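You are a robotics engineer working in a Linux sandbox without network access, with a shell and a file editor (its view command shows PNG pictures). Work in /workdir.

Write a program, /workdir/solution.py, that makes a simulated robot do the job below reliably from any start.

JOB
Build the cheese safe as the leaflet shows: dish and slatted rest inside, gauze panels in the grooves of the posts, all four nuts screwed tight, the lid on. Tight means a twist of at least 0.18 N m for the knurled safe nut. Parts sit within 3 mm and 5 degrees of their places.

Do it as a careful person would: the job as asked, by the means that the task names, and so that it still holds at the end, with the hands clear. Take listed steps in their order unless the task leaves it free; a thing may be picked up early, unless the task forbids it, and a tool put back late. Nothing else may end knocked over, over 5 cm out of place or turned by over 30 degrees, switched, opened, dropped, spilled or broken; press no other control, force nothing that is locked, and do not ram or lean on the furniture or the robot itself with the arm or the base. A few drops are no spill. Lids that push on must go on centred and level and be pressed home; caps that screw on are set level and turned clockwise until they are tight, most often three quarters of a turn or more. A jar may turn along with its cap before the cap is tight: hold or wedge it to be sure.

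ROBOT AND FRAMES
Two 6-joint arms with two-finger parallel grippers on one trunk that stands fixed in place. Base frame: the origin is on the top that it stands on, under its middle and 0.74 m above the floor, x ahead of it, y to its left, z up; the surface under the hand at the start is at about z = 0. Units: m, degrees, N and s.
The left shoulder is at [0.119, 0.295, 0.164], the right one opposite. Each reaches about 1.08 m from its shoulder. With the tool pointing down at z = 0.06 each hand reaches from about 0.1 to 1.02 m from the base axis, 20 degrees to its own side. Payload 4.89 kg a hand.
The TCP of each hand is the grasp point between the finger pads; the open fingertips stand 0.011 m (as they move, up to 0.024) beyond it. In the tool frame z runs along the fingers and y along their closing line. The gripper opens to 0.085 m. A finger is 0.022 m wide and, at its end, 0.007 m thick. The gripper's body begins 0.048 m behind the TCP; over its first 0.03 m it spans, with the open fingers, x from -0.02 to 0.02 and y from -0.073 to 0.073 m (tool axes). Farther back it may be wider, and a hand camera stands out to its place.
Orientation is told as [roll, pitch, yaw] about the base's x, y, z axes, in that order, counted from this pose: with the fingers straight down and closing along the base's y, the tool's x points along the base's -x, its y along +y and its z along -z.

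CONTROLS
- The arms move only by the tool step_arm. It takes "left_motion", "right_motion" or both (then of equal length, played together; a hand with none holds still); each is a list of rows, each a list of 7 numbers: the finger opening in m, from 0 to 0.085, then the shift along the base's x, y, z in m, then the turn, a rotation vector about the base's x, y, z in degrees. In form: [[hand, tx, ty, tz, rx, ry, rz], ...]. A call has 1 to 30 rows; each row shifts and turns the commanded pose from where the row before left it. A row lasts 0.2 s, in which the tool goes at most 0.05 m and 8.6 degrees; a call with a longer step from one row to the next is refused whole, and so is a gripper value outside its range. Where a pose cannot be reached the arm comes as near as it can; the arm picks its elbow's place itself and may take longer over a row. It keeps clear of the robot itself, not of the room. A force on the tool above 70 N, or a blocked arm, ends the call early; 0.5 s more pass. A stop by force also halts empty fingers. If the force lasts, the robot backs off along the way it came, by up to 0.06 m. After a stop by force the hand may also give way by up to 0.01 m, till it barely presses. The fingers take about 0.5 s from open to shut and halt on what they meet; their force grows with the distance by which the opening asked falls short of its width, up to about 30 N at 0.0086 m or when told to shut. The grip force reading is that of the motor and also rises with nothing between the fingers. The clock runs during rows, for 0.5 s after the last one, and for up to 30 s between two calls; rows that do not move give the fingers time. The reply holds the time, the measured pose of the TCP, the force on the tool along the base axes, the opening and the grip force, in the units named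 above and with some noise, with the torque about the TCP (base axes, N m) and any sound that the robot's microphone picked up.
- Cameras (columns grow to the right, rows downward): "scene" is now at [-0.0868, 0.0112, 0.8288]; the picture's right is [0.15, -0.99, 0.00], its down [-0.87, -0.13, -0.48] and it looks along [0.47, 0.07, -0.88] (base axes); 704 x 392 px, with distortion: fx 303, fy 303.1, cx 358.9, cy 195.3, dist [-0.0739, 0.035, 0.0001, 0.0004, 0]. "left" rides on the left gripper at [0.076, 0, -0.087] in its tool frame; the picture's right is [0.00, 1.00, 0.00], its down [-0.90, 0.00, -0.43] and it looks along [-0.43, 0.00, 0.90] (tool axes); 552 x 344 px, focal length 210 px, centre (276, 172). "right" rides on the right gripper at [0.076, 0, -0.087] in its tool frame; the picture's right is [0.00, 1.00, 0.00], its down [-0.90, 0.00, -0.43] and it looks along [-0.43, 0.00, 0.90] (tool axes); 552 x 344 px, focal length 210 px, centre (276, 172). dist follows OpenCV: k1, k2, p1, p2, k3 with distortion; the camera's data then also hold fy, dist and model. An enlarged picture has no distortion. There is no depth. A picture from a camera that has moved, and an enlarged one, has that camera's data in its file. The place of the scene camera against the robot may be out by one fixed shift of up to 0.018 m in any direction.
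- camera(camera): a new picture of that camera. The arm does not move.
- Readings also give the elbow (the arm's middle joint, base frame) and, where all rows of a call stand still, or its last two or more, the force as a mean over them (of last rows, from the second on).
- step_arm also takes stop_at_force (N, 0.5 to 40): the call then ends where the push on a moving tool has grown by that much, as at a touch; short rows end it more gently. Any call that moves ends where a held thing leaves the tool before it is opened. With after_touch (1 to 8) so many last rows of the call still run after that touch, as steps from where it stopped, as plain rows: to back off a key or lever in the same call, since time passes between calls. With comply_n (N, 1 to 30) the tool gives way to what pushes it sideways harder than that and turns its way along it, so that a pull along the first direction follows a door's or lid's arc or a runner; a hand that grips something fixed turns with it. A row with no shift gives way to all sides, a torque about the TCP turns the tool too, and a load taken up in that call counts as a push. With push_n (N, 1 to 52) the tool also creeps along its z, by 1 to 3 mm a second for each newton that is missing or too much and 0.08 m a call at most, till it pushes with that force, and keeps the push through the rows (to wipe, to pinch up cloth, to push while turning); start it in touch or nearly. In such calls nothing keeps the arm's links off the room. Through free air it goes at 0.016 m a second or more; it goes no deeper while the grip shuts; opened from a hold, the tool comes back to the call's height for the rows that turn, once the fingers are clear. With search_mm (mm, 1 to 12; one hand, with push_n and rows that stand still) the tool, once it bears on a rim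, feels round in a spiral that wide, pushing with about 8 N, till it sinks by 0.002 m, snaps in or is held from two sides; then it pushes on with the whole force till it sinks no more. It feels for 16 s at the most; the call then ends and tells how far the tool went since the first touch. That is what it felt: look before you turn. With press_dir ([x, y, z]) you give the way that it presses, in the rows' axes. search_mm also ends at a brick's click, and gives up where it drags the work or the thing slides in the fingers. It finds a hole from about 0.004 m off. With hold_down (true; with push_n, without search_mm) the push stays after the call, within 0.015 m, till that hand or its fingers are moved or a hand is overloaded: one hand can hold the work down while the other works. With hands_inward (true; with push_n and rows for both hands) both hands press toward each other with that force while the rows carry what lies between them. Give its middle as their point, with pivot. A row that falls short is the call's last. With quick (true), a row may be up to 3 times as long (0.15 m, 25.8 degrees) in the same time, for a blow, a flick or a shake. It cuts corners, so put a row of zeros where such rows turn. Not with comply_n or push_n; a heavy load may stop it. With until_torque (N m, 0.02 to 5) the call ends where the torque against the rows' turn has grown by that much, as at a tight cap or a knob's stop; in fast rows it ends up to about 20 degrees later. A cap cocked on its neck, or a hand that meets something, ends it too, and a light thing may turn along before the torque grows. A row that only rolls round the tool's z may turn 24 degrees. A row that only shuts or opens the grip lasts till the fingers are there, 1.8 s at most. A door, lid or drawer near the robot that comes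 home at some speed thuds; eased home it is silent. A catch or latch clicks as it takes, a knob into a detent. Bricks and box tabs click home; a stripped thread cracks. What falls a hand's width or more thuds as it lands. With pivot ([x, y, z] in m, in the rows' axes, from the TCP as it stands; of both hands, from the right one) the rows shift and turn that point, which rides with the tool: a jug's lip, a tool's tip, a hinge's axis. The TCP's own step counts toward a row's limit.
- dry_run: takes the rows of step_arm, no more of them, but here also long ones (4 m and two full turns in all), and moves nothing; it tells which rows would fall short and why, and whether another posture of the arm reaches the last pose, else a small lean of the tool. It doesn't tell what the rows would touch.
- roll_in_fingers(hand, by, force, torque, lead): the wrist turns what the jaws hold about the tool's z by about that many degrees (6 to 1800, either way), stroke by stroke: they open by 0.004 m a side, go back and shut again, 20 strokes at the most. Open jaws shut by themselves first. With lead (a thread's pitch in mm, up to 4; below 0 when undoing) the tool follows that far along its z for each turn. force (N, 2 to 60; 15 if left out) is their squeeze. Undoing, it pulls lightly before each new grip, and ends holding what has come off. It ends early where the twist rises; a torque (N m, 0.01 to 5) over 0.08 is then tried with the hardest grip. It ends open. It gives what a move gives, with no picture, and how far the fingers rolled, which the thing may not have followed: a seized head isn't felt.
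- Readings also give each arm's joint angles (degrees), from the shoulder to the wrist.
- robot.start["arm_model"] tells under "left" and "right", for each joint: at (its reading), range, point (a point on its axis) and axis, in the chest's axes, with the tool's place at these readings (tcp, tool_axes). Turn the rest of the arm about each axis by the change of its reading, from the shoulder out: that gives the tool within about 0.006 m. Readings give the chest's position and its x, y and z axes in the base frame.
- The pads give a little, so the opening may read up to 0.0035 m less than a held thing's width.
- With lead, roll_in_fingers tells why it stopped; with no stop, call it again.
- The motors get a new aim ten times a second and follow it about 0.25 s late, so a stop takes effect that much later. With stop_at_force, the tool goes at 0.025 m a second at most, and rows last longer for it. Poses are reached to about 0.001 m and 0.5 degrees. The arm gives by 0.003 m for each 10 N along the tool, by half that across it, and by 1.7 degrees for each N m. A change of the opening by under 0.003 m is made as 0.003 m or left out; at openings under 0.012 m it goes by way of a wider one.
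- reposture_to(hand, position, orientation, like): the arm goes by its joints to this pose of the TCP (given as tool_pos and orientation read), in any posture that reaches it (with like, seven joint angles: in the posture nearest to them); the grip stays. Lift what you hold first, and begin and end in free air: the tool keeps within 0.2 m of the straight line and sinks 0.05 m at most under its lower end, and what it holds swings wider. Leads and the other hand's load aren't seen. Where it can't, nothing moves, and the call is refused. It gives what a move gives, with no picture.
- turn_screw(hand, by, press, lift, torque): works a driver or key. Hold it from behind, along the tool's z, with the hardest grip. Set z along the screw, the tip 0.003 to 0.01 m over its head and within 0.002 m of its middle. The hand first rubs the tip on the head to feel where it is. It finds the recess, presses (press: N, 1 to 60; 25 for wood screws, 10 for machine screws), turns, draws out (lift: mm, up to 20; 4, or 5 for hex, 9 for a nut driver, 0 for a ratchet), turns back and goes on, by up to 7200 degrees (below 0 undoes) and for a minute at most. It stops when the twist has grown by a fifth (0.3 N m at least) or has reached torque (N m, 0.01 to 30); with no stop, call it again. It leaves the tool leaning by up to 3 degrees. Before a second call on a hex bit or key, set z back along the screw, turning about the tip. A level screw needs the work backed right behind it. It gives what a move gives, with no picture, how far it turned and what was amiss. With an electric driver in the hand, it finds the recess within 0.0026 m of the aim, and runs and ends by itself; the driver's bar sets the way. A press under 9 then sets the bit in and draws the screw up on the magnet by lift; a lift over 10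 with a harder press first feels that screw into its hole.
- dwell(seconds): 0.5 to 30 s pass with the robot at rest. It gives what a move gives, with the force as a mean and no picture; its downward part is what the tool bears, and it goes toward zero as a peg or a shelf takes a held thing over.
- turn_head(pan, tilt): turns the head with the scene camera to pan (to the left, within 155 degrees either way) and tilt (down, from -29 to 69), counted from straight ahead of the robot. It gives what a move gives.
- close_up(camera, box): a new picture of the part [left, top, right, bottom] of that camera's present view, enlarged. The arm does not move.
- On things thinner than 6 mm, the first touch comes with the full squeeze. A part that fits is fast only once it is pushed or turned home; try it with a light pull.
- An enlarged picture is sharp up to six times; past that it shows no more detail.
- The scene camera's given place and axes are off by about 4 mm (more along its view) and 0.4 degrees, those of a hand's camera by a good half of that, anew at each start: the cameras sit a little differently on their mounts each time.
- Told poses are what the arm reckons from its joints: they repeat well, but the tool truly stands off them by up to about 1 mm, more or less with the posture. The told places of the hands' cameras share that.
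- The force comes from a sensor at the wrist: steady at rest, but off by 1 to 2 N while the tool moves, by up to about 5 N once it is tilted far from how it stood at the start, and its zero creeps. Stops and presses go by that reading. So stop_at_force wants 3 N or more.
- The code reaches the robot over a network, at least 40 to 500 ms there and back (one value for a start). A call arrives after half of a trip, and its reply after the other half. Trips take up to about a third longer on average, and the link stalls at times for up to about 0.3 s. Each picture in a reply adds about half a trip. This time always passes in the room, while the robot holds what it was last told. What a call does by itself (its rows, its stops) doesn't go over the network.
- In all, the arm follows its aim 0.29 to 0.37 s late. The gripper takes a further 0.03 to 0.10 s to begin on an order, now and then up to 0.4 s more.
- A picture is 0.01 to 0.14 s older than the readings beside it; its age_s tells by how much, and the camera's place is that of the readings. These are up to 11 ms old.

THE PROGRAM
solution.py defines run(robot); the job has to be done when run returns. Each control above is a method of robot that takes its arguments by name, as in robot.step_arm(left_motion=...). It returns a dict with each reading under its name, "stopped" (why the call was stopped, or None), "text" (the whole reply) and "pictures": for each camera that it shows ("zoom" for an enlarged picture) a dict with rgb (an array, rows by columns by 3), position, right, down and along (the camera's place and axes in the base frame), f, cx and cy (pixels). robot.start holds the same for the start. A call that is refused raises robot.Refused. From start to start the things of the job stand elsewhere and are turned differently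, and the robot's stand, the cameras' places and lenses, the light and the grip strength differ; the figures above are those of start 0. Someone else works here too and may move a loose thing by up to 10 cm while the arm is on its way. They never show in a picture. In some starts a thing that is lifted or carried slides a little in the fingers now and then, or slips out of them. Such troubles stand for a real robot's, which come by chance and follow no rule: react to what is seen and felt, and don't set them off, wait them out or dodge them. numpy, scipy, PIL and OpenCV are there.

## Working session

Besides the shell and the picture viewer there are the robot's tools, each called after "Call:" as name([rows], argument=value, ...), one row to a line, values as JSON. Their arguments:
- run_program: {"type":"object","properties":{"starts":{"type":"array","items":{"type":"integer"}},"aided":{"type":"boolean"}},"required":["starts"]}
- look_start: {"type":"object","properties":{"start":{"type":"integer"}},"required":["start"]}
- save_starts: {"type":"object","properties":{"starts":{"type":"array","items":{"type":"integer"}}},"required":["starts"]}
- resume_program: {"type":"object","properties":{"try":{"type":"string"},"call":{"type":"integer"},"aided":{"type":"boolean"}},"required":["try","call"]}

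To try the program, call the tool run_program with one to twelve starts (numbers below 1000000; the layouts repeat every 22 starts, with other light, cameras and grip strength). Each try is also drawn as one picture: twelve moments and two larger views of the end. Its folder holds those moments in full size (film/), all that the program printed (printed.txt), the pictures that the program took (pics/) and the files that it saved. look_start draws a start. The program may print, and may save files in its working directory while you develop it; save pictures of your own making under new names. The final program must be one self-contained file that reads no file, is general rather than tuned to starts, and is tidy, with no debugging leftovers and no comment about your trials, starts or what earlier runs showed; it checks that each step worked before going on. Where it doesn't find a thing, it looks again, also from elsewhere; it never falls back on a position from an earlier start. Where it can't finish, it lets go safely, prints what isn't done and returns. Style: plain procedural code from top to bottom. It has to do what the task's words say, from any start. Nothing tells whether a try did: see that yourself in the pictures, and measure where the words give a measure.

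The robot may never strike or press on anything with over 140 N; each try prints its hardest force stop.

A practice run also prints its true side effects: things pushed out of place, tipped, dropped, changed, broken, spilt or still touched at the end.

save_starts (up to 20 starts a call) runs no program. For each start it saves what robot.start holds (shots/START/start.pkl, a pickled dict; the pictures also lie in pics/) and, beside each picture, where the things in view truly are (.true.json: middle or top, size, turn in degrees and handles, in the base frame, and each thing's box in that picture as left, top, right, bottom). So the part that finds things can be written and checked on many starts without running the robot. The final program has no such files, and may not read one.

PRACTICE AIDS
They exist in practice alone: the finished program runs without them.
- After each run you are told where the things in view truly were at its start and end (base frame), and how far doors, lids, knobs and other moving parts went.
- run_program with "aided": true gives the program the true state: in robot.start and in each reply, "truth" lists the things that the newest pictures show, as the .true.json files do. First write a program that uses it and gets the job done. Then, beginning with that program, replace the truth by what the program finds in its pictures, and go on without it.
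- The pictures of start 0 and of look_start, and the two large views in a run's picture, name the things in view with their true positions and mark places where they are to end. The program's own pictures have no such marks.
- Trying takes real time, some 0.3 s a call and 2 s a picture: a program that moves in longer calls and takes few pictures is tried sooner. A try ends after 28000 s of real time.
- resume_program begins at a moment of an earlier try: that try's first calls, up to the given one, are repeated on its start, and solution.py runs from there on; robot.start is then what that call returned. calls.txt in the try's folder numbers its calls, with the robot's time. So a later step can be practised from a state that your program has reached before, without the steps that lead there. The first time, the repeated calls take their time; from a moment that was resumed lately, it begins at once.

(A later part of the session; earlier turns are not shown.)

```bash
cd /workdir && cat src/e_find.py
```

```text
# ---------------------------------------------------------------- looking

TABLE = (0.0, 0.75, -0.6, 0.72)
GOOD = 0.36

# For each kind: the height that it usually stands at, how far it may then lean, and the turns that look different.
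STANDS = {
    "safe": (0.0, 0.15, range(0, 180, 3)), "dish": (0.004, 10.0, [0]), "rest": (0.004, 4.0, range(0, 180, 4)),
    "post": (TRAY_TOP, 1.0, range(0, 360, 10)), "long": (TRAY_TOP, 1.0, range(0, 180, 3)),
    "short": (TRAY_TOP, 1.0, range(0, 180, 3)), "frame": (0.018, 0.5, range(0, 180, 3)),
    "lid": (TRAY_TOP, 1.0, range(0, 180, 3)), "nut": (0.004, 6.0, [0]), "rack": (0.0, 0.15, range(0, 360, 3)),
}


def angle_between(a, b):
    return np.degrees(np.arccos(np.clip(unit(a) @ unit(b), -1, 1)))


def view_is_free(hand, T, target, ignore):
    eye = (T @ CAMERA)[:3, 3]
    arms = [p for p in (posture(hand, T), posture(OTHER[hand], tool(OTHER[hand]))) if p]
    spheres = np.vstack([np.vstack(arm_spheres(p)) for p in arms] + [moved(tool(OTHER[hand]), hand_spheres(OPEN))])
    others = solids_of([name for name in things if name not in ignore])
    return sphere_gap(beads(target, eye, 0.01, 12)[:-3], spheres) > 0 and not hidden(eye, target[None], others)[0]


def look_at(hand, target, distance, earlier=(), ignore=()):
    """Brings a hand's camera to where it sees the target, from another side than in the earlier pictures."""
    roll, options = posture(hand, tool(hand))["roll"], []
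    for farther, lean, yaw in itertools.product((0, 0.05), (10, -12, 34, 52), range(-180, 180, 20)):
        T = viewpoint(target, distance + farther, yaw, lean)
        p, ray = posture(hand, T), (T @ CAMERA)[:3, 3] - target
        if p and all(angle_between(ray, camera_of(pic)[:3, 3] - target) > 21 for pic in earlier):
            cost = abs(p["roll"] - roll) / 120 + abs(p["roll"]) / 300 + abs(lean - 10) / 40 + 30 * farther
            options.append((cost + 5 * (not view_is_free(hand, T, target, ignore)), T))
    for _, T in sorted(options, key=lambda option: option[0]):
        way = clearance(hand, [T]) > 0.015 and route(hand, T)
        if way and is_taken(hand, way):
            return send(hand, way)
    return False


def fits(kind, T, pics, slack, ignore=(), **options):
    """The part's pose in the pictures and how sure that is, which is less where the colour is not the part's."""
    T, share = fit(kind, T, pics, slack, ignore=ignore, **options)
    colour = max(colour_share(kind, T, pic, ignore) for pic in pics)
    log("   fit", kind, show(T), "share %.2f" % share, now.get("weak"), "colour %.2f" % colour, "zoom %.1f" % (pics[-1]["f"] / FOCAL))
    return T, share * min(0.6 + 0.7 * colour, 1.0)


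def slack_of(kind, shift, lean):
    """How far the pose of a part that stands about upright may be off."""
    spin = 0.001 if kind in ROUND else min(np.degrees(shift / np.abs(SHAPES[kind]["points"][:, 0]).max()), 6)
    return shift, shift, min(shift, 0.0006 + 0.0006 * lean), lean, 0.1 if kind in PANELS else lean, spin


def measure(hand, name, shift):
    """Fits a thing in a close picture near its known pose. Returns the picture, or None when the thing is not there."""
    kind, T = things[name]["kind"], things[name]["pose"]
    pic = picture(hand, bounds(kind, T, 0.004 + 2 * shift))
    slack = slack_of(kind, shift, 0.7 if kind in ROUND else STANDS[kind][1]) if tilt_of(T) < 5 else (0.0012,) * 3 + (0.7,) * 3
    T, share = fits(kind, T, [pic], slack, [name], axes=T[:3, :3])
    if share < GOOD:
        return None
    things[name]["pose"] = T
    return pic


def spot(hand, kind, pic, area):
    """Searches an area of a picture for an upright thing and checks the best matches in close pictures."""
    height, lean, yaws = STANDS[kind]
    slack = slack_of(kind, 0.003, lean)
    matches = [fits(kind, T, [pic], slack) for T in search(kind, pic, area, pose(height * Z), yaws)]
    for T, share in sorted(matches, key=lambda match: -match[1]):
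        if share > 0.7 * GOOD:
            close = picture(hand, bounds(kind, T, 0.012))
            T, share = fits(kind, T, [close], slack)
            if share > GOOD + 0.05:
                now["first seen"][kind] = close
                return note(kind, kind, T)


def area_round(place, radius):
    return (max(place[0] - radius, TABLE[0]), min(place[0] + radius, TABLE[1]),
            max(place[1] - radius, TABLE[2]), min(place[1] + radius, TABLE[3]))


def two_views(hand, name, kind, place, radius, distance):
    """Pictures a place from two sides."""
    corners, pics = place + (radius + 0.8 * size_of(kind)) * np.array(list(itertools.product((-1, 1), (-1, 1), (-0.3, 0.3)))), []
    for _ in range(2):
        if look_at(hand, place, distance, pics, [name]):
            pics.append(picture(hand, corners))
    return pics


def look_alikes(kind, T):
    """A pose of a part, and the other poses that are easily taken for it."""
    middle = pose(middle_of(kind, np.eye(4)))
    spins = {"post": [90 * Z, 180 * Z, 270 * Z], "short": [90 * Y], "dish": [180 * X]}.get(kind, [])
    poses = [T] + [T @ middle @ pose(R=turn(spin)) @ inverse(middle) for spin in spins]
    if kind == "nut":
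        poses.append(T @ NUT_TURNED_OVER)
        poses += [pose(middle_of(kind, T), turn(yaw * Z) @ turn(90 * Y)) @ inverse(middle) for yaw in range(0, 360, 30)]
    return poses


def identify(name, kind, pics, starts):
    """The likeliest pose of a part near these first guesses, any way up, and how sure that is."""
    apart_from = [other for other in things if other not in (name, "cloth") and not (things[other]["kind"] == kind == "nut")]
    options, others = [], solids_of(apart_from)
    for T in starts:
        if kind == "nut" and len(options) > 2 and max(option[1] for option in options) > 0.56:
            break
        for shift, lean in ((0.003, 7) if kind == "nut" else (0.002, 5), (0.002, 2)):
            T, share = fits(kind, T, pics, (shift,) * 3 + (lean,) * 3, [name])
        gap = solid_gap(moved(T, part_spheres(kind)), others)
        log("option", show(T), "%.2f gap %.1f" % (share, gap * 1e3))
        share *= np.interp(gap, (-0.009, -0.004), (0.6, 1.0))
        options.append((share - 25 * np.clip(abs(gap), 0.0015, 0.005), share, T))
    _, share, T = max(options, key=lambda option: option[0])
    if kind in OVERTURNS and T[2, 2] < 0:
        T = T @ OVERTURNS[kind]
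    if kind in ROUND:
        T[:3, :3] = turn(np.degrees(np.arctan2(T[1, 2], T[0, 2])) * Z) @ turn(tilt_of(T) * Y)
    if tilt_of(T) < (18 if kind in ROUND else 4):
        level = pose(middle_of(kind, T), yaw=yaw_of(T)) @ pose(-middle_of(kind, np.eye(4)))
        level, level_share = fits(kind, level, pics, (0.002,) * 3 + (0.01, 0.01, 1), [name])
        T, share = (level, level_share) if level_share > share - 0.04 else (T, share)
    log("inspected", name, len(pics), show(T), "%.2f" % share, "hunt", now["hunt"].round(2))
    built = [middle_of(kind, things["safe"]["pose"] @ there) for other, there in now["built"].values() if other == kind]
    return T, share * all(np.linalg.norm(middle_of(kind, T) - middle) > 0.015 for middle in built)


def confirm(hand, name):
    """Looks closely at a thing that is thought to lie at its noted place, and forgets it when it is not there."""
    kind = things[name]["kind"]
    place = middle_of(kind, things[name]["pose"])
    pics, share = two_views(hand, name, kind, place, 0.02, 0.135 + 1.3 * size_of(kind)), 0.0
    keep_pics(name, pics, now.get("keep"), place, 0.02)  # dev
    if pics:
        T, share = identify(name, kind, pics, [things[name]["pose"]] + look_alikes(kind, hunt(kind, pics, place, 0.02, [name])[0]))
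    if share < GOOD + 0.06:
        del things[name]
        return False
    for other in [n for n in things if things[n]["kind"] == kind and apart(things[n]["pose"], T)[0] < 0.02]:
        del things[other]
    note(name, kind, T)
    return True


def guesses(name, kind, pics, place):
    """Poses round a place at which these pictures may show a part, the likeliest first."""
    spots = [spot for pic in pics for spot in brass_spots(pic, area_round(place, 0.2))] if kind == "nut" else []
    log("spots", np.round(spots, 3).tolist())
    twice = [(a + b) / 2 for a, b in itertools.combinations(spots, 2) if np.linalg.norm(a - b) < 0.02]
    once = [a for a in spots if all(np.linalg.norm(a - b) > 0.02 for b in twice)]
    keep_pics(name, pics, now.get("keep"), place, 0.13)  # dev
    hunted = [identify(name, kind, pics, look_alikes(kind, T)[:4]) for T in hunt(kind, pics, place, 0.13, [name])] if pics else []
    likely = [T for T, share in sorted(hunted, key=lambda match: -match[1])[:2] if share > 0.8 * GOOD]
    return [pose(spot * (1, 1, 0)) for spot in twice] + likely + [pose(spot * (1, 1, 0)) for spot in once[:2]]


def locate(name, kind, near):
    """Looks for a thing round a place, and then over the table in ever wider circles."""
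    things.pop(name, None)
    near = np.array([near[0], near[1], 0.03])
    cells = [np.array([x, y, 0.03]) for x in (0.12, 0.32, 0.52) for y in np.arange(-0.48, 0.7, 0.2)]
    cells = [cell for cell in sorted(cells, key=lambda cell: np.linalg.norm(cell - near)) if np.linalg.norm(cell - near) < 0.5]
    for place in [near] + cells:
        if now["working"] is None or SIDE[now["working"]] * place[1] < -0.12 and not any(now["held"].values()):
            work_with("left" if place[1] > 0 else "right")
        for T in guesses(name, kind, two_views(now["working"], name, kind, place, 0.13, 0.33), place):
            note(name, kind, T)
            if confirm(now["working"], name):
                return
    raise Trouble("the %s was not found" % name)


def lookout(hand, target):
    """A high tool pose from which the camera sees the target, with the arm's first joint as it stands."""
    wrist = now["foot"][hand] + turn(posture(hand, tool(hand))["pan"] * Z) @ (0.38, -SIDE[hand] * OFFSET, 0.63)
    R = DOWN
    for _ in range(4):
        eye = wrist + R @ (CAMERA[:3, 3] + WRIST * Z)
        R = swing(DOWN @ CAMERA[:3, :3] @ unit([0, -0.25, 1]), unit(target - eye)) @ DOWN
    return pose(wrist + WRIST * R[:, 2], R)


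def survey(hand, wanted, area):
    """Looks over an area from above, without swinging the shoulder across things that are not yet known."""
    middle = np.array([area[0] + area[1], area[2] + area[3], 0.06]) / 2
    for offset in ((0, 0, 0), (-0.12, 0, 0), (0.12, 0, 0), (0, 0.15, 0), (0, -0.15, 0)):
        send(hand, arc(hand, tool(hand), lookout(hand, middle + offset)) or [])
        pic = picture(hand)
        for name in wanted:
            if name not in things:
                spot(hand, name, pic, area)
        if all(name in things for name in wanted):
            return pic
    raise Trouble("the %s was not found" % " and the ".join(name for name in wanted if name not in things))


def note_cloth(pic):
    """Notes a heap of blue cloth as a hill of cylinders, so that the arms keep off it."""
    cell = 0.004
    grid, uv, shown = ground_grid(pic, TABLE[:2] + (TABLE[2] - 0.15, 0.0), 0.02, cell)
    mask = np.uint8((sample(likeness(pic, "blue"), uv) > 0.15) & shown)
    count, labels, sizes, _ = cv2.connectedComponentsWithStats(cv2.morphologyEx(mask, cv2.MORPH_CLOSE, np.ones((5, 5))))
    heaps = [k for k in range(1, count) if sizes[k, 4] * cell ** 2 > 0.008]
    if not heaps:
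        return
    rim = max(cv2.findContours(np.uint8(labels == max(heaps, key=lambda k: sizes[k, 4])), cv2.RETR_EXTERNAL, cv2.CHAIN_APPROX_NONE)[0], key=len)
    depth = cv2.distanceTransform(cv2.drawContours(0 * mask, [rim], 0, 1, -1), cv2.DIST_L2, 5) * cell
    solids = []
    for inset, height in ((0.004, 0.03), (0.025, 0.065), (0.045, 0.10), (0.06, 0.13)):
        left = depth - inset
        for _ in range(6 if inset < 0.01 else 2):
            i, j = np.unravel_index(left.argmax(), left.shape)
            if left[i, j] > 0.004:
                solids.append(cylinder(*grid[i, j, :2], left[i, j], 0, height))
                left = cv2.circle(left, (int(j), int(i)), int(left[i, j] / cell), 0, -1)
    SHAPES["cloth"] = shape(solids)
    note("cloth", "cloth", np.eye(4))


def brass_spots(pic, area):
    """The middles of the nut-sized brass patches that a picture shows in the area, but for those of known things."""
    cell = 0.0015
    grid, uv, shown = ground_grid(pic, area, 0.013, cell)
    brass = np.float32((sample(likeness(pic, "brass") - likeness(pic, "wood"), uv) > 0.1) & shown)
    disc = cv2.getStructuringElement(cv2.MORPH_ELLIPSE, (17, 17))
    filled, spots = cv2.filter2D(brass, -1, disc / disc.sum()), []
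    while filled.max() > 0.35 and len(spots) < 8:
        i, j = np.unravel_index(filled.argmax(), filled.shape)
        near = np.linalg.norm(grid - grid[i, j], axis=2) < 0.018
        spots.append(grid[near & (brass > 0)].mean(0))
        filled[np.linalg.norm(grid - spots[-1], axis=2) < 0.023] = 0
    known = solids_of([name for name in things if things[name]["kind"] in ("nut", "safe")])
    return [spot for spot in spots if not hidden(camera_of(pic)[:3, 3], spot[None], known)[0]]


def calibrate(hand):
    """Finds how the camera sits on its hand, from views of the base with the hand rolled, and from a touch on it."""
    above, pics = things["safe"]["pose"][:3, 3] + 0.25 * Z, []
    pan = posture(hand, pose(above, DOWN))["pan"]
    for roll in (-120, 120, 0):
        T = pose(above, pointing(pan + roll))
        way = route(hand, T)
        if way:
            travel(hand, T, way)
            pics.append(measure(hand, "safe", 0.003))
    if len(pics) < 2 or None in pics:
        raise Trouble("the %s camera has no good view of the base" % hand)
    base, _ = fits("safe", things["safe"]["pose"], pics, (0.003, 0.003, 0.002, 0.1, 0.1, 1.0), ["safe"], calibrate=True)
    things["safe"]["pose"] = base
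    touches = [base @ pose((0.042 * side, 0, BASE_TOP + tip_reach(0)), pointing(yaw)) for side in (1, -1) for yaw in (90, -90)]
    touch = max(touches, key=lambda T: min(clearance(hand, [raised(T, h) for h in (0.01, 0.08, 0.15)], 0.0), 0.012) - apart(T, tool(hand))[1] / 1e5)
    set_grip(hand, 0.0)
    travel(hand, raised(touch, 0.018))
    if creep(hand, raised(touch, -0.015)):
        raise Trouble("the %s hand did not feel the base" % hand)
    error = tool(hand)[2, 3] - touch[2, 3]
    send(hand, line(tool(hand), raised(touch, 0.15), 0.03), still=0)
    if abs(error) > 0.014:
        raise Trouble("the %s hand felt the base at a wrong height" % hand)
    things["safe"]["pose"] = raised(base, error)
    now["mount"][hand] = inverse(CAMERA) @ pose(-error * Z) @ CAMERA @ now["mount"][hand]
    log("mount", hand, show(now["mount"][hand]), len(pics), "touch error %.1f" % (error * 1e3), show(things["safe"]["pose"]))
```

```bash
cd /workdir && cat src/f_hand.py
```

```text
# ---------------------------------------------------------------- choosing a grasp

ANY_WAY, STEEPEST = range(0, 360, 20), 72
LEANS = [0] + [sign * lean for lean in (15, 28, 40, 52, 65, 80, 95, 110, 125, 140, 155, 170) for sign in (-1, 1)]

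# For each kind: points between the pads, the usual one first, how far the fingertips go beyond them, the part's width
# there, the opening for the approach, and the hand's possible turns about the part.
GRIPS = {
    "dish": ([(0, 0, 0.0145)], 0.006, 0.042, 0.058, ANY_WAY),
    "rest": ([(0, 0, 0.040)], 0.007, 0.018, 0.026, (0, 180)),
    "post": ([(0, 0, z) for z in (0.102, 0.08, 0.058)], 0.010, 0.024, 0.040, (0, 90, 180, 270)),
    "long": ([(x, 0, 0.101) for x in (0, 0.05, -0.05)] + [(x, 0, z) for x in (0.076, -0.076) for z in (0.097, 0.055)],
             0.009, 0.006, 0.022, (0, 180)),
    "short": ([(x, 0, 0.101) for x in (0, 0.022, -0.022)] + [(x, 0, z) for x in (0.043, -0.043) for z in (0.097, 0.055)],
              0.009, 0.006, 0.022, (0, 180)),
    "frame": ([(0, 0.0625, 0.006), (0, -0.0625, 0.006)], 0.008, 0.035, 0.043, (0, 180)),
    "lid": ([(0, 0, 0.036)], 0.010, 0.026, 0.044, (0, 90, 180, 270)),
    "nut": ([(0, 0, 0.0105)], 0.0075, 0.0265, 0.038, ANY_WAY),
}


def grasp_pose(kind, point, yaw, lean, back=0.0):
    """The tool's pose in the part's axes."""
    _, beyond, width, _, _ = GRIPS[kind]
    R = pointing(yaw, lean)
    beyond -= back + 0.008 * min(abs(np.sin(np.radians(lean))), 0.6)
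    return pose(turn(yaw * Z) @ point - (tip_reach(width) - beyond) * R[:, 2], R)


def backed_off(T, by):
    """A tool pose farther up, in a direction that keeps the fingers on either side of what is between them."""
    return shifted(T, by * unit(Z - T[2, 1] * T[:3, 1]))


def awkwardness(hand, T):
    """The cost of a tool pose: nothing for fingers down with the last joint in its middle, without end when out of reach."""
    lean = angle_between(T[:3, 2], -Z)
    p = lean < STEEPEST and posture(hand, T)
    return lean / 50 + abs(p["roll"]) / 400 if p and abs(p["roll"]) < ROLL_LIMIT - 8 else np.inf


def cramp(hand, T, width, rise, ignore):
    """The cost of little room round the hand at a pose and on its way up from there; without end where it would touch."""
    room = clearance(hand, [T], width, ignore, load=False) + 0.01
    if room > 0.0105:
        room = min(room, clearance(hand, [backed_off(T, h) for h in (0.02, rise / 2, rise)], width, ignore, load=False) + 0.004)
    return max(0.02 - room, 0) * 60 if room > 0.0105 else np.inf


def best_place(hand, kind, grasp, places, rise):
    """Of a part's possible places, the number of the one that the hand reaches best with this grasp, and its cost."""
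    best = (np.inf, None)
    for cost, k in sorted((awkwardness(hand, place @ grasp), k) for k, place in enumerate(places)):
        if cost < best[0]:
            best = min(best, (cost + cramp(hand, places[k] @ grasp, GRIPS[kind][2] + 0.009, rise, []), k), key=lambda b: b[0])
    return best


def can_reach(hand, T):
    """Whether the hand has a clear way to a grasp."""
    way = route(hand, backed_off(T, 0.04))
    return way is not None and is_taken(hand, way + [backed_off(T, -0.002)])


def plan_grasp(hand, name, places, rise):
    """The best grasp with which the hand can both take the part where it is and set it in one of these places, or None."""
    kind = things[name]["kind"]
    points, _, _, wide, yaws = GRIPS[kind]
    parts = [things[name]["pose"]] + ([things[name]["pose"] @ OVERTURNS[kind]] if kind in OVERTURNS else [])
    body, queue = placed(SHAPES[kind]["solids"], np.eye(4)), []
    ways_up = {tuple(np.round(place[2, :3], 1)): place[:3, :3] for place in places}.values()
    for part, point, yaw, lean, back in itertools.product(parts, points, yaws, LEANS, (0, 0.0025, 0.005)):
        grasp = grasp_pose(kind, point, yaw, lean, back)
        blind = kind == "long" and lean > -15
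        unusual = np.linalg.norm(np.abs(point) - np.abs(points[0]))
        to_take = awkwardness(hand, part @ grasp) + 150 * back + lean / 500 + 1.5 * blind + 40 * unusual
        to_set = min(angle_between(up @ grasp[:3, 2], -Z) for up in ways_up) if to_take < np.inf else 90
        if to_set < STEEPEST:
            heapq.heappush(queue, (to_take + to_set / 50, len(queue), to_take, grasp, part))
    while queue and queue[0][0] < np.inf:
        cost, number, to_take, grasp, part = heapq.heappop(queue)
        if to_take is None:
            log("plan", name, "cost %.2f" % cost, show(grasp @ pose(R=DOWN)))
            if can_reach(hand, part @ grasp):
                things[name]["pose"] = part
                return grasp
        elif solid_gap(moved(grasp, hand_spheres(wide)), body) > 0.0005:
            cost = to_take + cramp(hand, part @ grasp, wide, 0.06, [name])
            if cost < np.inf:
                heapq.heappush(queue, (cost + best_place(hand, kind, grasp, places, rise)[0], number, None, grasp, part))
    return None


# ---------------------------------------------------------------- taking and setting down

def side_view(hand, name):
    """The idle hand's picture of a held part, set right by where that camera sees the safe. None when it does not see it."""
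    safe = things["safe"]["pose"]
    seen, share = fits("safe", safe, [picture(OTHER[hand], bounds("safe", safe, 0.008))], (0.002,) * 3 + (0.15,) * 3, ["safe"])
    if share < 0.8 * GOOD:
        return None
    pic = picture(OTHER[hand], bounds(things[name]["kind"], things[name]["pose"], 0.015))
    pic["told"] = safe @ inverse(seen) @ pic["told"]
    log("side view", show(inverse(safe) @ seen), "%.2f" % share)
    return pic


def measure_held(hand):
    """Finds how the part sits between the fingers, over the safe: about as before, or, where it has slid, anew."""
    held = now["held"][hand]
    name = held["name"]
    kind, before = things[name]["kind"], things[name]["pose"]
    pics = [pic for pic in (picture(hand, bounds(kind, before, 0.008)), side_view(hand, name)) if pic]
    T, sag, spin = tool(hand), 1.2 if kind in ("frame", "lid") else 0.4, 1.5 if kind == "lid" else 0.3
    options = {"axes": T[:3, :3], "about": apply(T, (0, 0, 0.012))}
    part, share = fits(kind, before, pics, (0.001, 0.0005, 0.001, sag, sag, spin), [name], **options)
    slid, slid_share = fits(kind, before, pics, (0.003, 0.0005, 0.004, sag, 4.0, spin), [name], **options)
    log("held", name, show(inverse(T) @ part @ inverse(held["pose"])), "%.2f" % share, "wide", show(inverse(T) @ slid @ inverse(held["pose"])), "%.2f" % slid_share, "SLID" * int(slid_share > share + 0.03))
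    if slid_share > share + (0.03 if len(pics) > 1 else 0.1):
        part, share = slid, slid_share
    if share > 0.8 * GOOD:
        held["pose"], things[name]["pose"] = inverse(T) @ part, part
    keep_pics(name, pics)  # dev


def pick(hand, name, grasp):
    """Takes a part with this grasp, after a last look from just above it."""
    _, _, width, wide, _ = GRIPS[things[name]["kind"]]
    set_grip(hand, wide)
    first = things[name]["pose"]
    travel(hand, backed_off(first @ grasp, 0.04))
    seen = measure(hand, name, 0.003)
    if seen and apart(first, things[name]["pose"])[0] > 0.0015:
        send(hand, line(tool(hand), backed_off(things[name]["pose"] @ grasp, 0.04)))
        seen = measure(hand, name, 0.0015)
    if not seen:
        raise Trouble("the %s is not where it was" % name)
    part = things[name]["pose"]
    send(hand, line(tool(hand), backed_off(part @ grasp, 0.036)), still=1)
    if not creep(hand, part @ grasp, 0.003, 5.0):
        send(hand, [backed_off(tool(hand), 0.0012)])
    arrived = apart(tool(hand), part @ grasp)[0] < 0.0045
    log("at grasp", name, arrived, show(inverse(part @ grasp) @ tool(hand)), state(hand))
    if arrived:
        set_grip(hand, 0.0)
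        log("closed", state(hand))
    if not arrived or abs(opening(hand) + 0.0008 - width) > 0.0028:
        set_grip(hand, wide)
        send(hand, line(tool(hand), backed_off(part @ grasp, 0.04), 0.01))
        raise Trouble("the fingers did not get hold of the %s" % name)
    between = inverse(tool(hand)) @ part
    between[1, 3] -= apply(between, grasp[:3, 3])[1]
    now["held"][hand] = {"name": name, "pose": between, "width": width, "from": part}
    lift_clear(hand)


def let_go(hand, rise=0.04):
    """Opens the fingers a little and draws them off upward."""
    now["held"][hand] = None
    set_grip(hand, opening(hand) + 0.009)
    send(hand, line(tool(hand), backed_off(tool(hand), rise), 0.012))


def spare_places(name, landings):
    """Poses in which a part can rest on the free ground between the robot and the safe."""
    kind, places = things[name]["kind"], []
    others = solids_of([other for other in things if other not in (name, "table")])
    for x, y, yaw, R in itertools.product((0.24, 0.18), (0, -0.1, 0.1), range(0, 360, 45), landings):
        T = pose(R=turn(yaw * Z) @ R)
        corners = bounds(kind, T, 0)
        T = shifted(T, (x, y + site()[1], -corners[:, 2].min()) - corners.mean(0) * (1, 1, 0))
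        if solid_gap(moved(T, part_spheres(kind)), others) > 0.02:
            places.append(T)
    return places


def landings_of(kind):
    """The ways up in which a part may be set down: upright, and on its side."""
    return LANDINGS[:1], LANDINGS[4:] if kind in PANELS else LANDINGS[2:]


def put_down(hand, wanted=()):
    """Sets the held part down: at a wanted pose, or where it came from or on free ground, upright if it can, or else right below."""
    held = now["held"][hand]
    spare = [place for landings in landings_of(things[held["name"]]["kind"]) for place in spare_places(held["name"], landings)]
    for place in [*wanted, *sorted([held["from"]] + spare, key=lambda place: tilt_of(place) > 5), None]:
        if place is None:
            creep(hand, raised(tool(hand), -tool(hand)[2, 3]), 0.004, 4.0)
            break
        goal = place @ inverse(held["pose"])
        way = clearance(hand, [raised(goal, 0.03)]) > 0 and (route(hand, raised(goal, 0.03)) or detour(hand, raised(goal, 0.03)))
        if way:
            travel(hand, raised(goal, 0.03), way)
            creep(hand, raised(goal, -0.004), 0.003, 4.0)
            break
    let_go(hand)


# ---------------------------------------------------------------- setting a part into the safe

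def aim(hand, place, height):
    """The tool pose that has the held part at this height over its place in the safe."""
    return raised(things["safe"]["pose"] @ place, height) @ inverse(now["held"][hand]["pose"])


def miss(hand, place):
    """Where the held part stands against its place, in the place's axes."""
    return inverse(things["safe"]["pose"] @ place) @ things[now["held"][hand]["name"]]["pose"]


def line_up(hand, place, height):
    """Holds the part over its place, measuring both the safe and the part."""
    travel(hand, aim(hand, place, height + 0.012))
    if measure(hand, "safe", 0.002) is None:
        raise Trouble("the safe is not where it was")
    measure_held(hand)
    send(hand, line(tool(hand), aim(hand, place, height)))
    measure(hand, "safe", 0.001)
    measure_held(hand)
    log("lined up", show(miss(hand, place)), "safe", show(things["safe"]["pose"]))


def sink(hand, place, height):
    """Lowers the held part through free air or along its guides, going on past a light rub."""
    for limit in (8.0, 10.0, 12.0):
        if creep(hand, aim(hand, place, height), 0.005, limit) or miss(hand, place)[2, 3] < height + 0.003:
            return True
    return False


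def wiggle(hand, place, radius):
    """Presses lightly and feels round in a spiral."""
    pressed, turns = aim(hand, place, miss(hand, place)[2, 3] - 0.0022), np.arange(28) * np.pi / 5
    send(hand, [shifted(pressed, radius * min(a / 8, 1) * np.array([np.cos(a), np.sin(a), 0])) for a in turns] + [pressed], still=1)


def enter(hand, place, entry):
    """Lowers the held part past the height where it meets a rim; where it lands on the rim, it feels round for the way in."""
    below = max(entry - 0.007, -0.002)
    for radius in (0.0018, 0.0024, 0.003, 0.004, None):
        through = creep(hand, aim(hand, place, below), 0.0015)
        log("entry %.0f radius" % (entry * 1e3), radius, through, show(miss(hand, place)), state(hand))
        if through or miss(hand, place)[2, 3] < entry - min(0.0032, 0.55 * entry):
            return True
        if radius is None:
            return False
        if radius > 0.002:
            send(hand, [aim(hand, place, entry + 0.004)])
            measure_held(hand)
            creep(hand, aim(hand, place, below), 0.0015)
        wiggle(hand, place, radius)


def enter_grooves(hand, place, entry):
    """Sets a panel's one corner in its groove, draws that post outward with it, and swings the other corner down.

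    It feels from side to side as it goes.
    """
    held = now["held"][hand]
    end = np.sign(apply(inverse(held["pose"]), CAMERA[:3, 3])[0])
    corner = end * SHAPES[things[held["name"]]["kind"]]["solids"][0, 3] * X
    tilt = np.degrees(0.005 / abs(corner[0]))

    def held_at(inset, depth, slope, sway):
        part = pose(corner + (-end * inset, sway, entry - depth), turn(end * slope * Y)) @ pose(-corner)
        return things["safe"]["pose"] @ place @ part @ inverse(held["pose"])

    sways = 0.002 * np.sin(np.arange(1, 25) * np.pi / 4)
    first = [held_at(0.0022, depth, tilt, sway) for depth, sway in zip(np.linspace(-0.0015, 0.005, 24), sways)]
    over = [held_at(inset, 0.005, tilt, 0) for inset in (0.001, 0, -0.0008, -0.0015)]
    second = [held_at(-0.0015, 0.005 + 0.002 * t, tilt * (1 - t), sway) for t, sway in zip(np.linspace(0.2, 1, 24), sways)]
    down = [held_at(inset, 0.008, 0, 0) for inset in (-0.0008, 0)]
    ok = send(hand, line(tool(hand), held_at(0.0022, -0.003, tilt, 0), 0.005) + first + over + second + down, still=1, stop_at_force=8.0)
    log("swung", ok, show(miss(hand, place)), state(hand))
    ok = ok and creep(hand, aim(hand, place, entry - 0.02), 0.002, 5.0)
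    log("in grooves", ok, show(miss(hand, place)), state(hand))
    if not ok:  # dev
        keep_pics("stuck", [picture(hand, bounds("safe", things["safe"]["pose"], 0.008)), picture(OTHER[hand], bounds(things[held["name"]]["kind"], things[held["name"]]["pose"], 0.015))])  # dev
    return ok


def lower(hand, place, entries):
    """Lowers the held part into its place, slowly at the heights where it enters something."""
    is_panel = things[now["held"][hand]["name"]]["kind"] in PANELS
    for entry in entries:
        if is_panel and not enter_grooves(hand, place, entry):
            return False
        if not is_panel and not (sink(hand, place, entry + 0.003) and enter(hand, place, entry)):
            return False
    if miss(hand, place)[2, 3] > 0.006 and not sink(hand, place, 0.004):
        return False
    for limit in (4.0, 8.0):
        creep(hand, aim(hand, place, -0.006), limit=limit)
        log("seated", show(miss(hand, place)), state(hand))
        if miss(hand, place)[2, 3] < 0.003:
            return True
        wiggle(hand, place, 0.0015)
    return False


def sits_in(hand, name, place):
    """Whether a picture, from here or from elsewhere, shows the part within a small distance of its place."""
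    kind, pics = things[name]["kind"], []
    lean, spin = 0.25 if kind in ("post", *PANELS) else 1.0, 0.001 if kind in ROUND else 1.0
    for _ in range(3):
        measure(hand, "safe", 0.0015)
        there = things["safe"]["pose"] @ place
        pics.append(picture(hand, bounds(kind, there, 0.008)))
        T, share = fits(kind, there, pics[-1:], (0.001, 0.001, 0.002, lean, lean, spin), [name], axes=there[:3, :3])
        log("placed", name, show(inverse(there) @ T), "%.2f" % share)
        if share > GOOD and np.linalg.norm(middle_of(kind, T) - middle_of(kind, there)) < 0.003 and apart(T, there)[1] < 5:
            things[name]["pose"] = T
            return True
        if len(pics) == 3 or not look_at(hand, middle_of(kind, there), 0.14 + 1.3 * size_of(kind), pics, [name, "safe"]):
            return False


def spin_down(hand, angle):
    """Runs a loose nut down its rod in long strokes of the wrist, ending early where it turns stiffly."""
    wide = now["grip"][hand]
    while angle > 100:
        first, axis = posture(hand, tool(hand))["roll"], tool(hand)[:3, 2]
        forth = [[0.016, 0, 0, 0, 0, 0, 0], [0.016, 0, 0, -0.001, 0, 0, 0]] + [[0.016, 0, 0, 0, *(STROKE / 13 * axis).tolist()]] * 13
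        stopped = take_in(now["robot"].step_arm(**{hand + "_motion": forth}, until_torque=0.12))["stopped"]
        turned = first - posture(hand, tool(hand))["roll"]
        log("stroke", "%.0f" % turned, stopped, state(hand))
        angle -= max(turned, 100)
        if stopped and "left the tool" not in stopped:
            return
        if angle > 100:
            back = [[wide, 0, 0, 0, 0, 0, 0], [wide, 0, 0, 0.001, 0, 0, 0]] + [[wide, 0, 0, 0, *(-turned / 13 * axis).tolist()]] * 13
            take_in(now["robot"].step_arm(**{hand + "_motion": back}))


def round_nut(hand, seat, roll):
    """Brings the open fingers down round the nut on a rod, with the arm's last joint at this angle."""
    set_grip(hand, 0.036)
    grasps = [grasp_pose("nut", (0, 0, 0.0105), yaw, 0, 0.004) for yaw in range(0, 360, 4)]
    grasp = min(grasps, key=lambda grasp: abs(posture(hand, things["safe"]["pose"] @ seat @ grasp)["roll"] - roll))
    travel(hand, raised(things["safe"]["pose"] @ seat @ grasp, 0.03))
    if not measure(hand, "safe", 0.002):
        raise Trouble("the safe is not where it was")
    goal = things["safe"]["pose"] @ seat @ grasp
    send(hand, line(tool(hand), raised(goal, 0.022)), still=0)
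    creep(hand, goal, 0.004, 6.0)
    log("at nut", show(inverse(goal) @ tool(hand)), state(hand))


def screw_tight(hand, name, place):
    """Turns a nut that sits on its rod down onto the frame, until it is tight there. Returns its place."""
    seat = raised(place, -NUT_REST)
    round_nut(hand, seat, STROKE / 2)
    spin_down(hand, 6 * STROKE)
    for torque in TWISTS:
        reply = take_in(now["robot"].roll_in_fingers(hand=hand, by=720, force=25, torque=torque, lead=1000 * PITCH))
        log("rolled", reply.get("fingers rolled"), reply["stopped"], state(hand), reply.get("sound") or "")
        set_grip(hand, 0.04)
        send(hand, line(tool(hand), raised(tool(hand), 0.025), 0.015), still=1)
        if "torque asked for" in (reply["stopped"] or "") and sits_in(hand, name, seat):
            return seat
        round_nut(hand, seat, 0)
    raise Trouble("the %s did not get tight" % name)


def build_in(name, place):
    """Makes a part that sits in its place a piece of the safe's shape."""
    now["built"][name] = (things.pop(name)["kind"], place)
    SHAPES["safe"] = merged([("base", np.eye(4)), *now["built"].values()])
```

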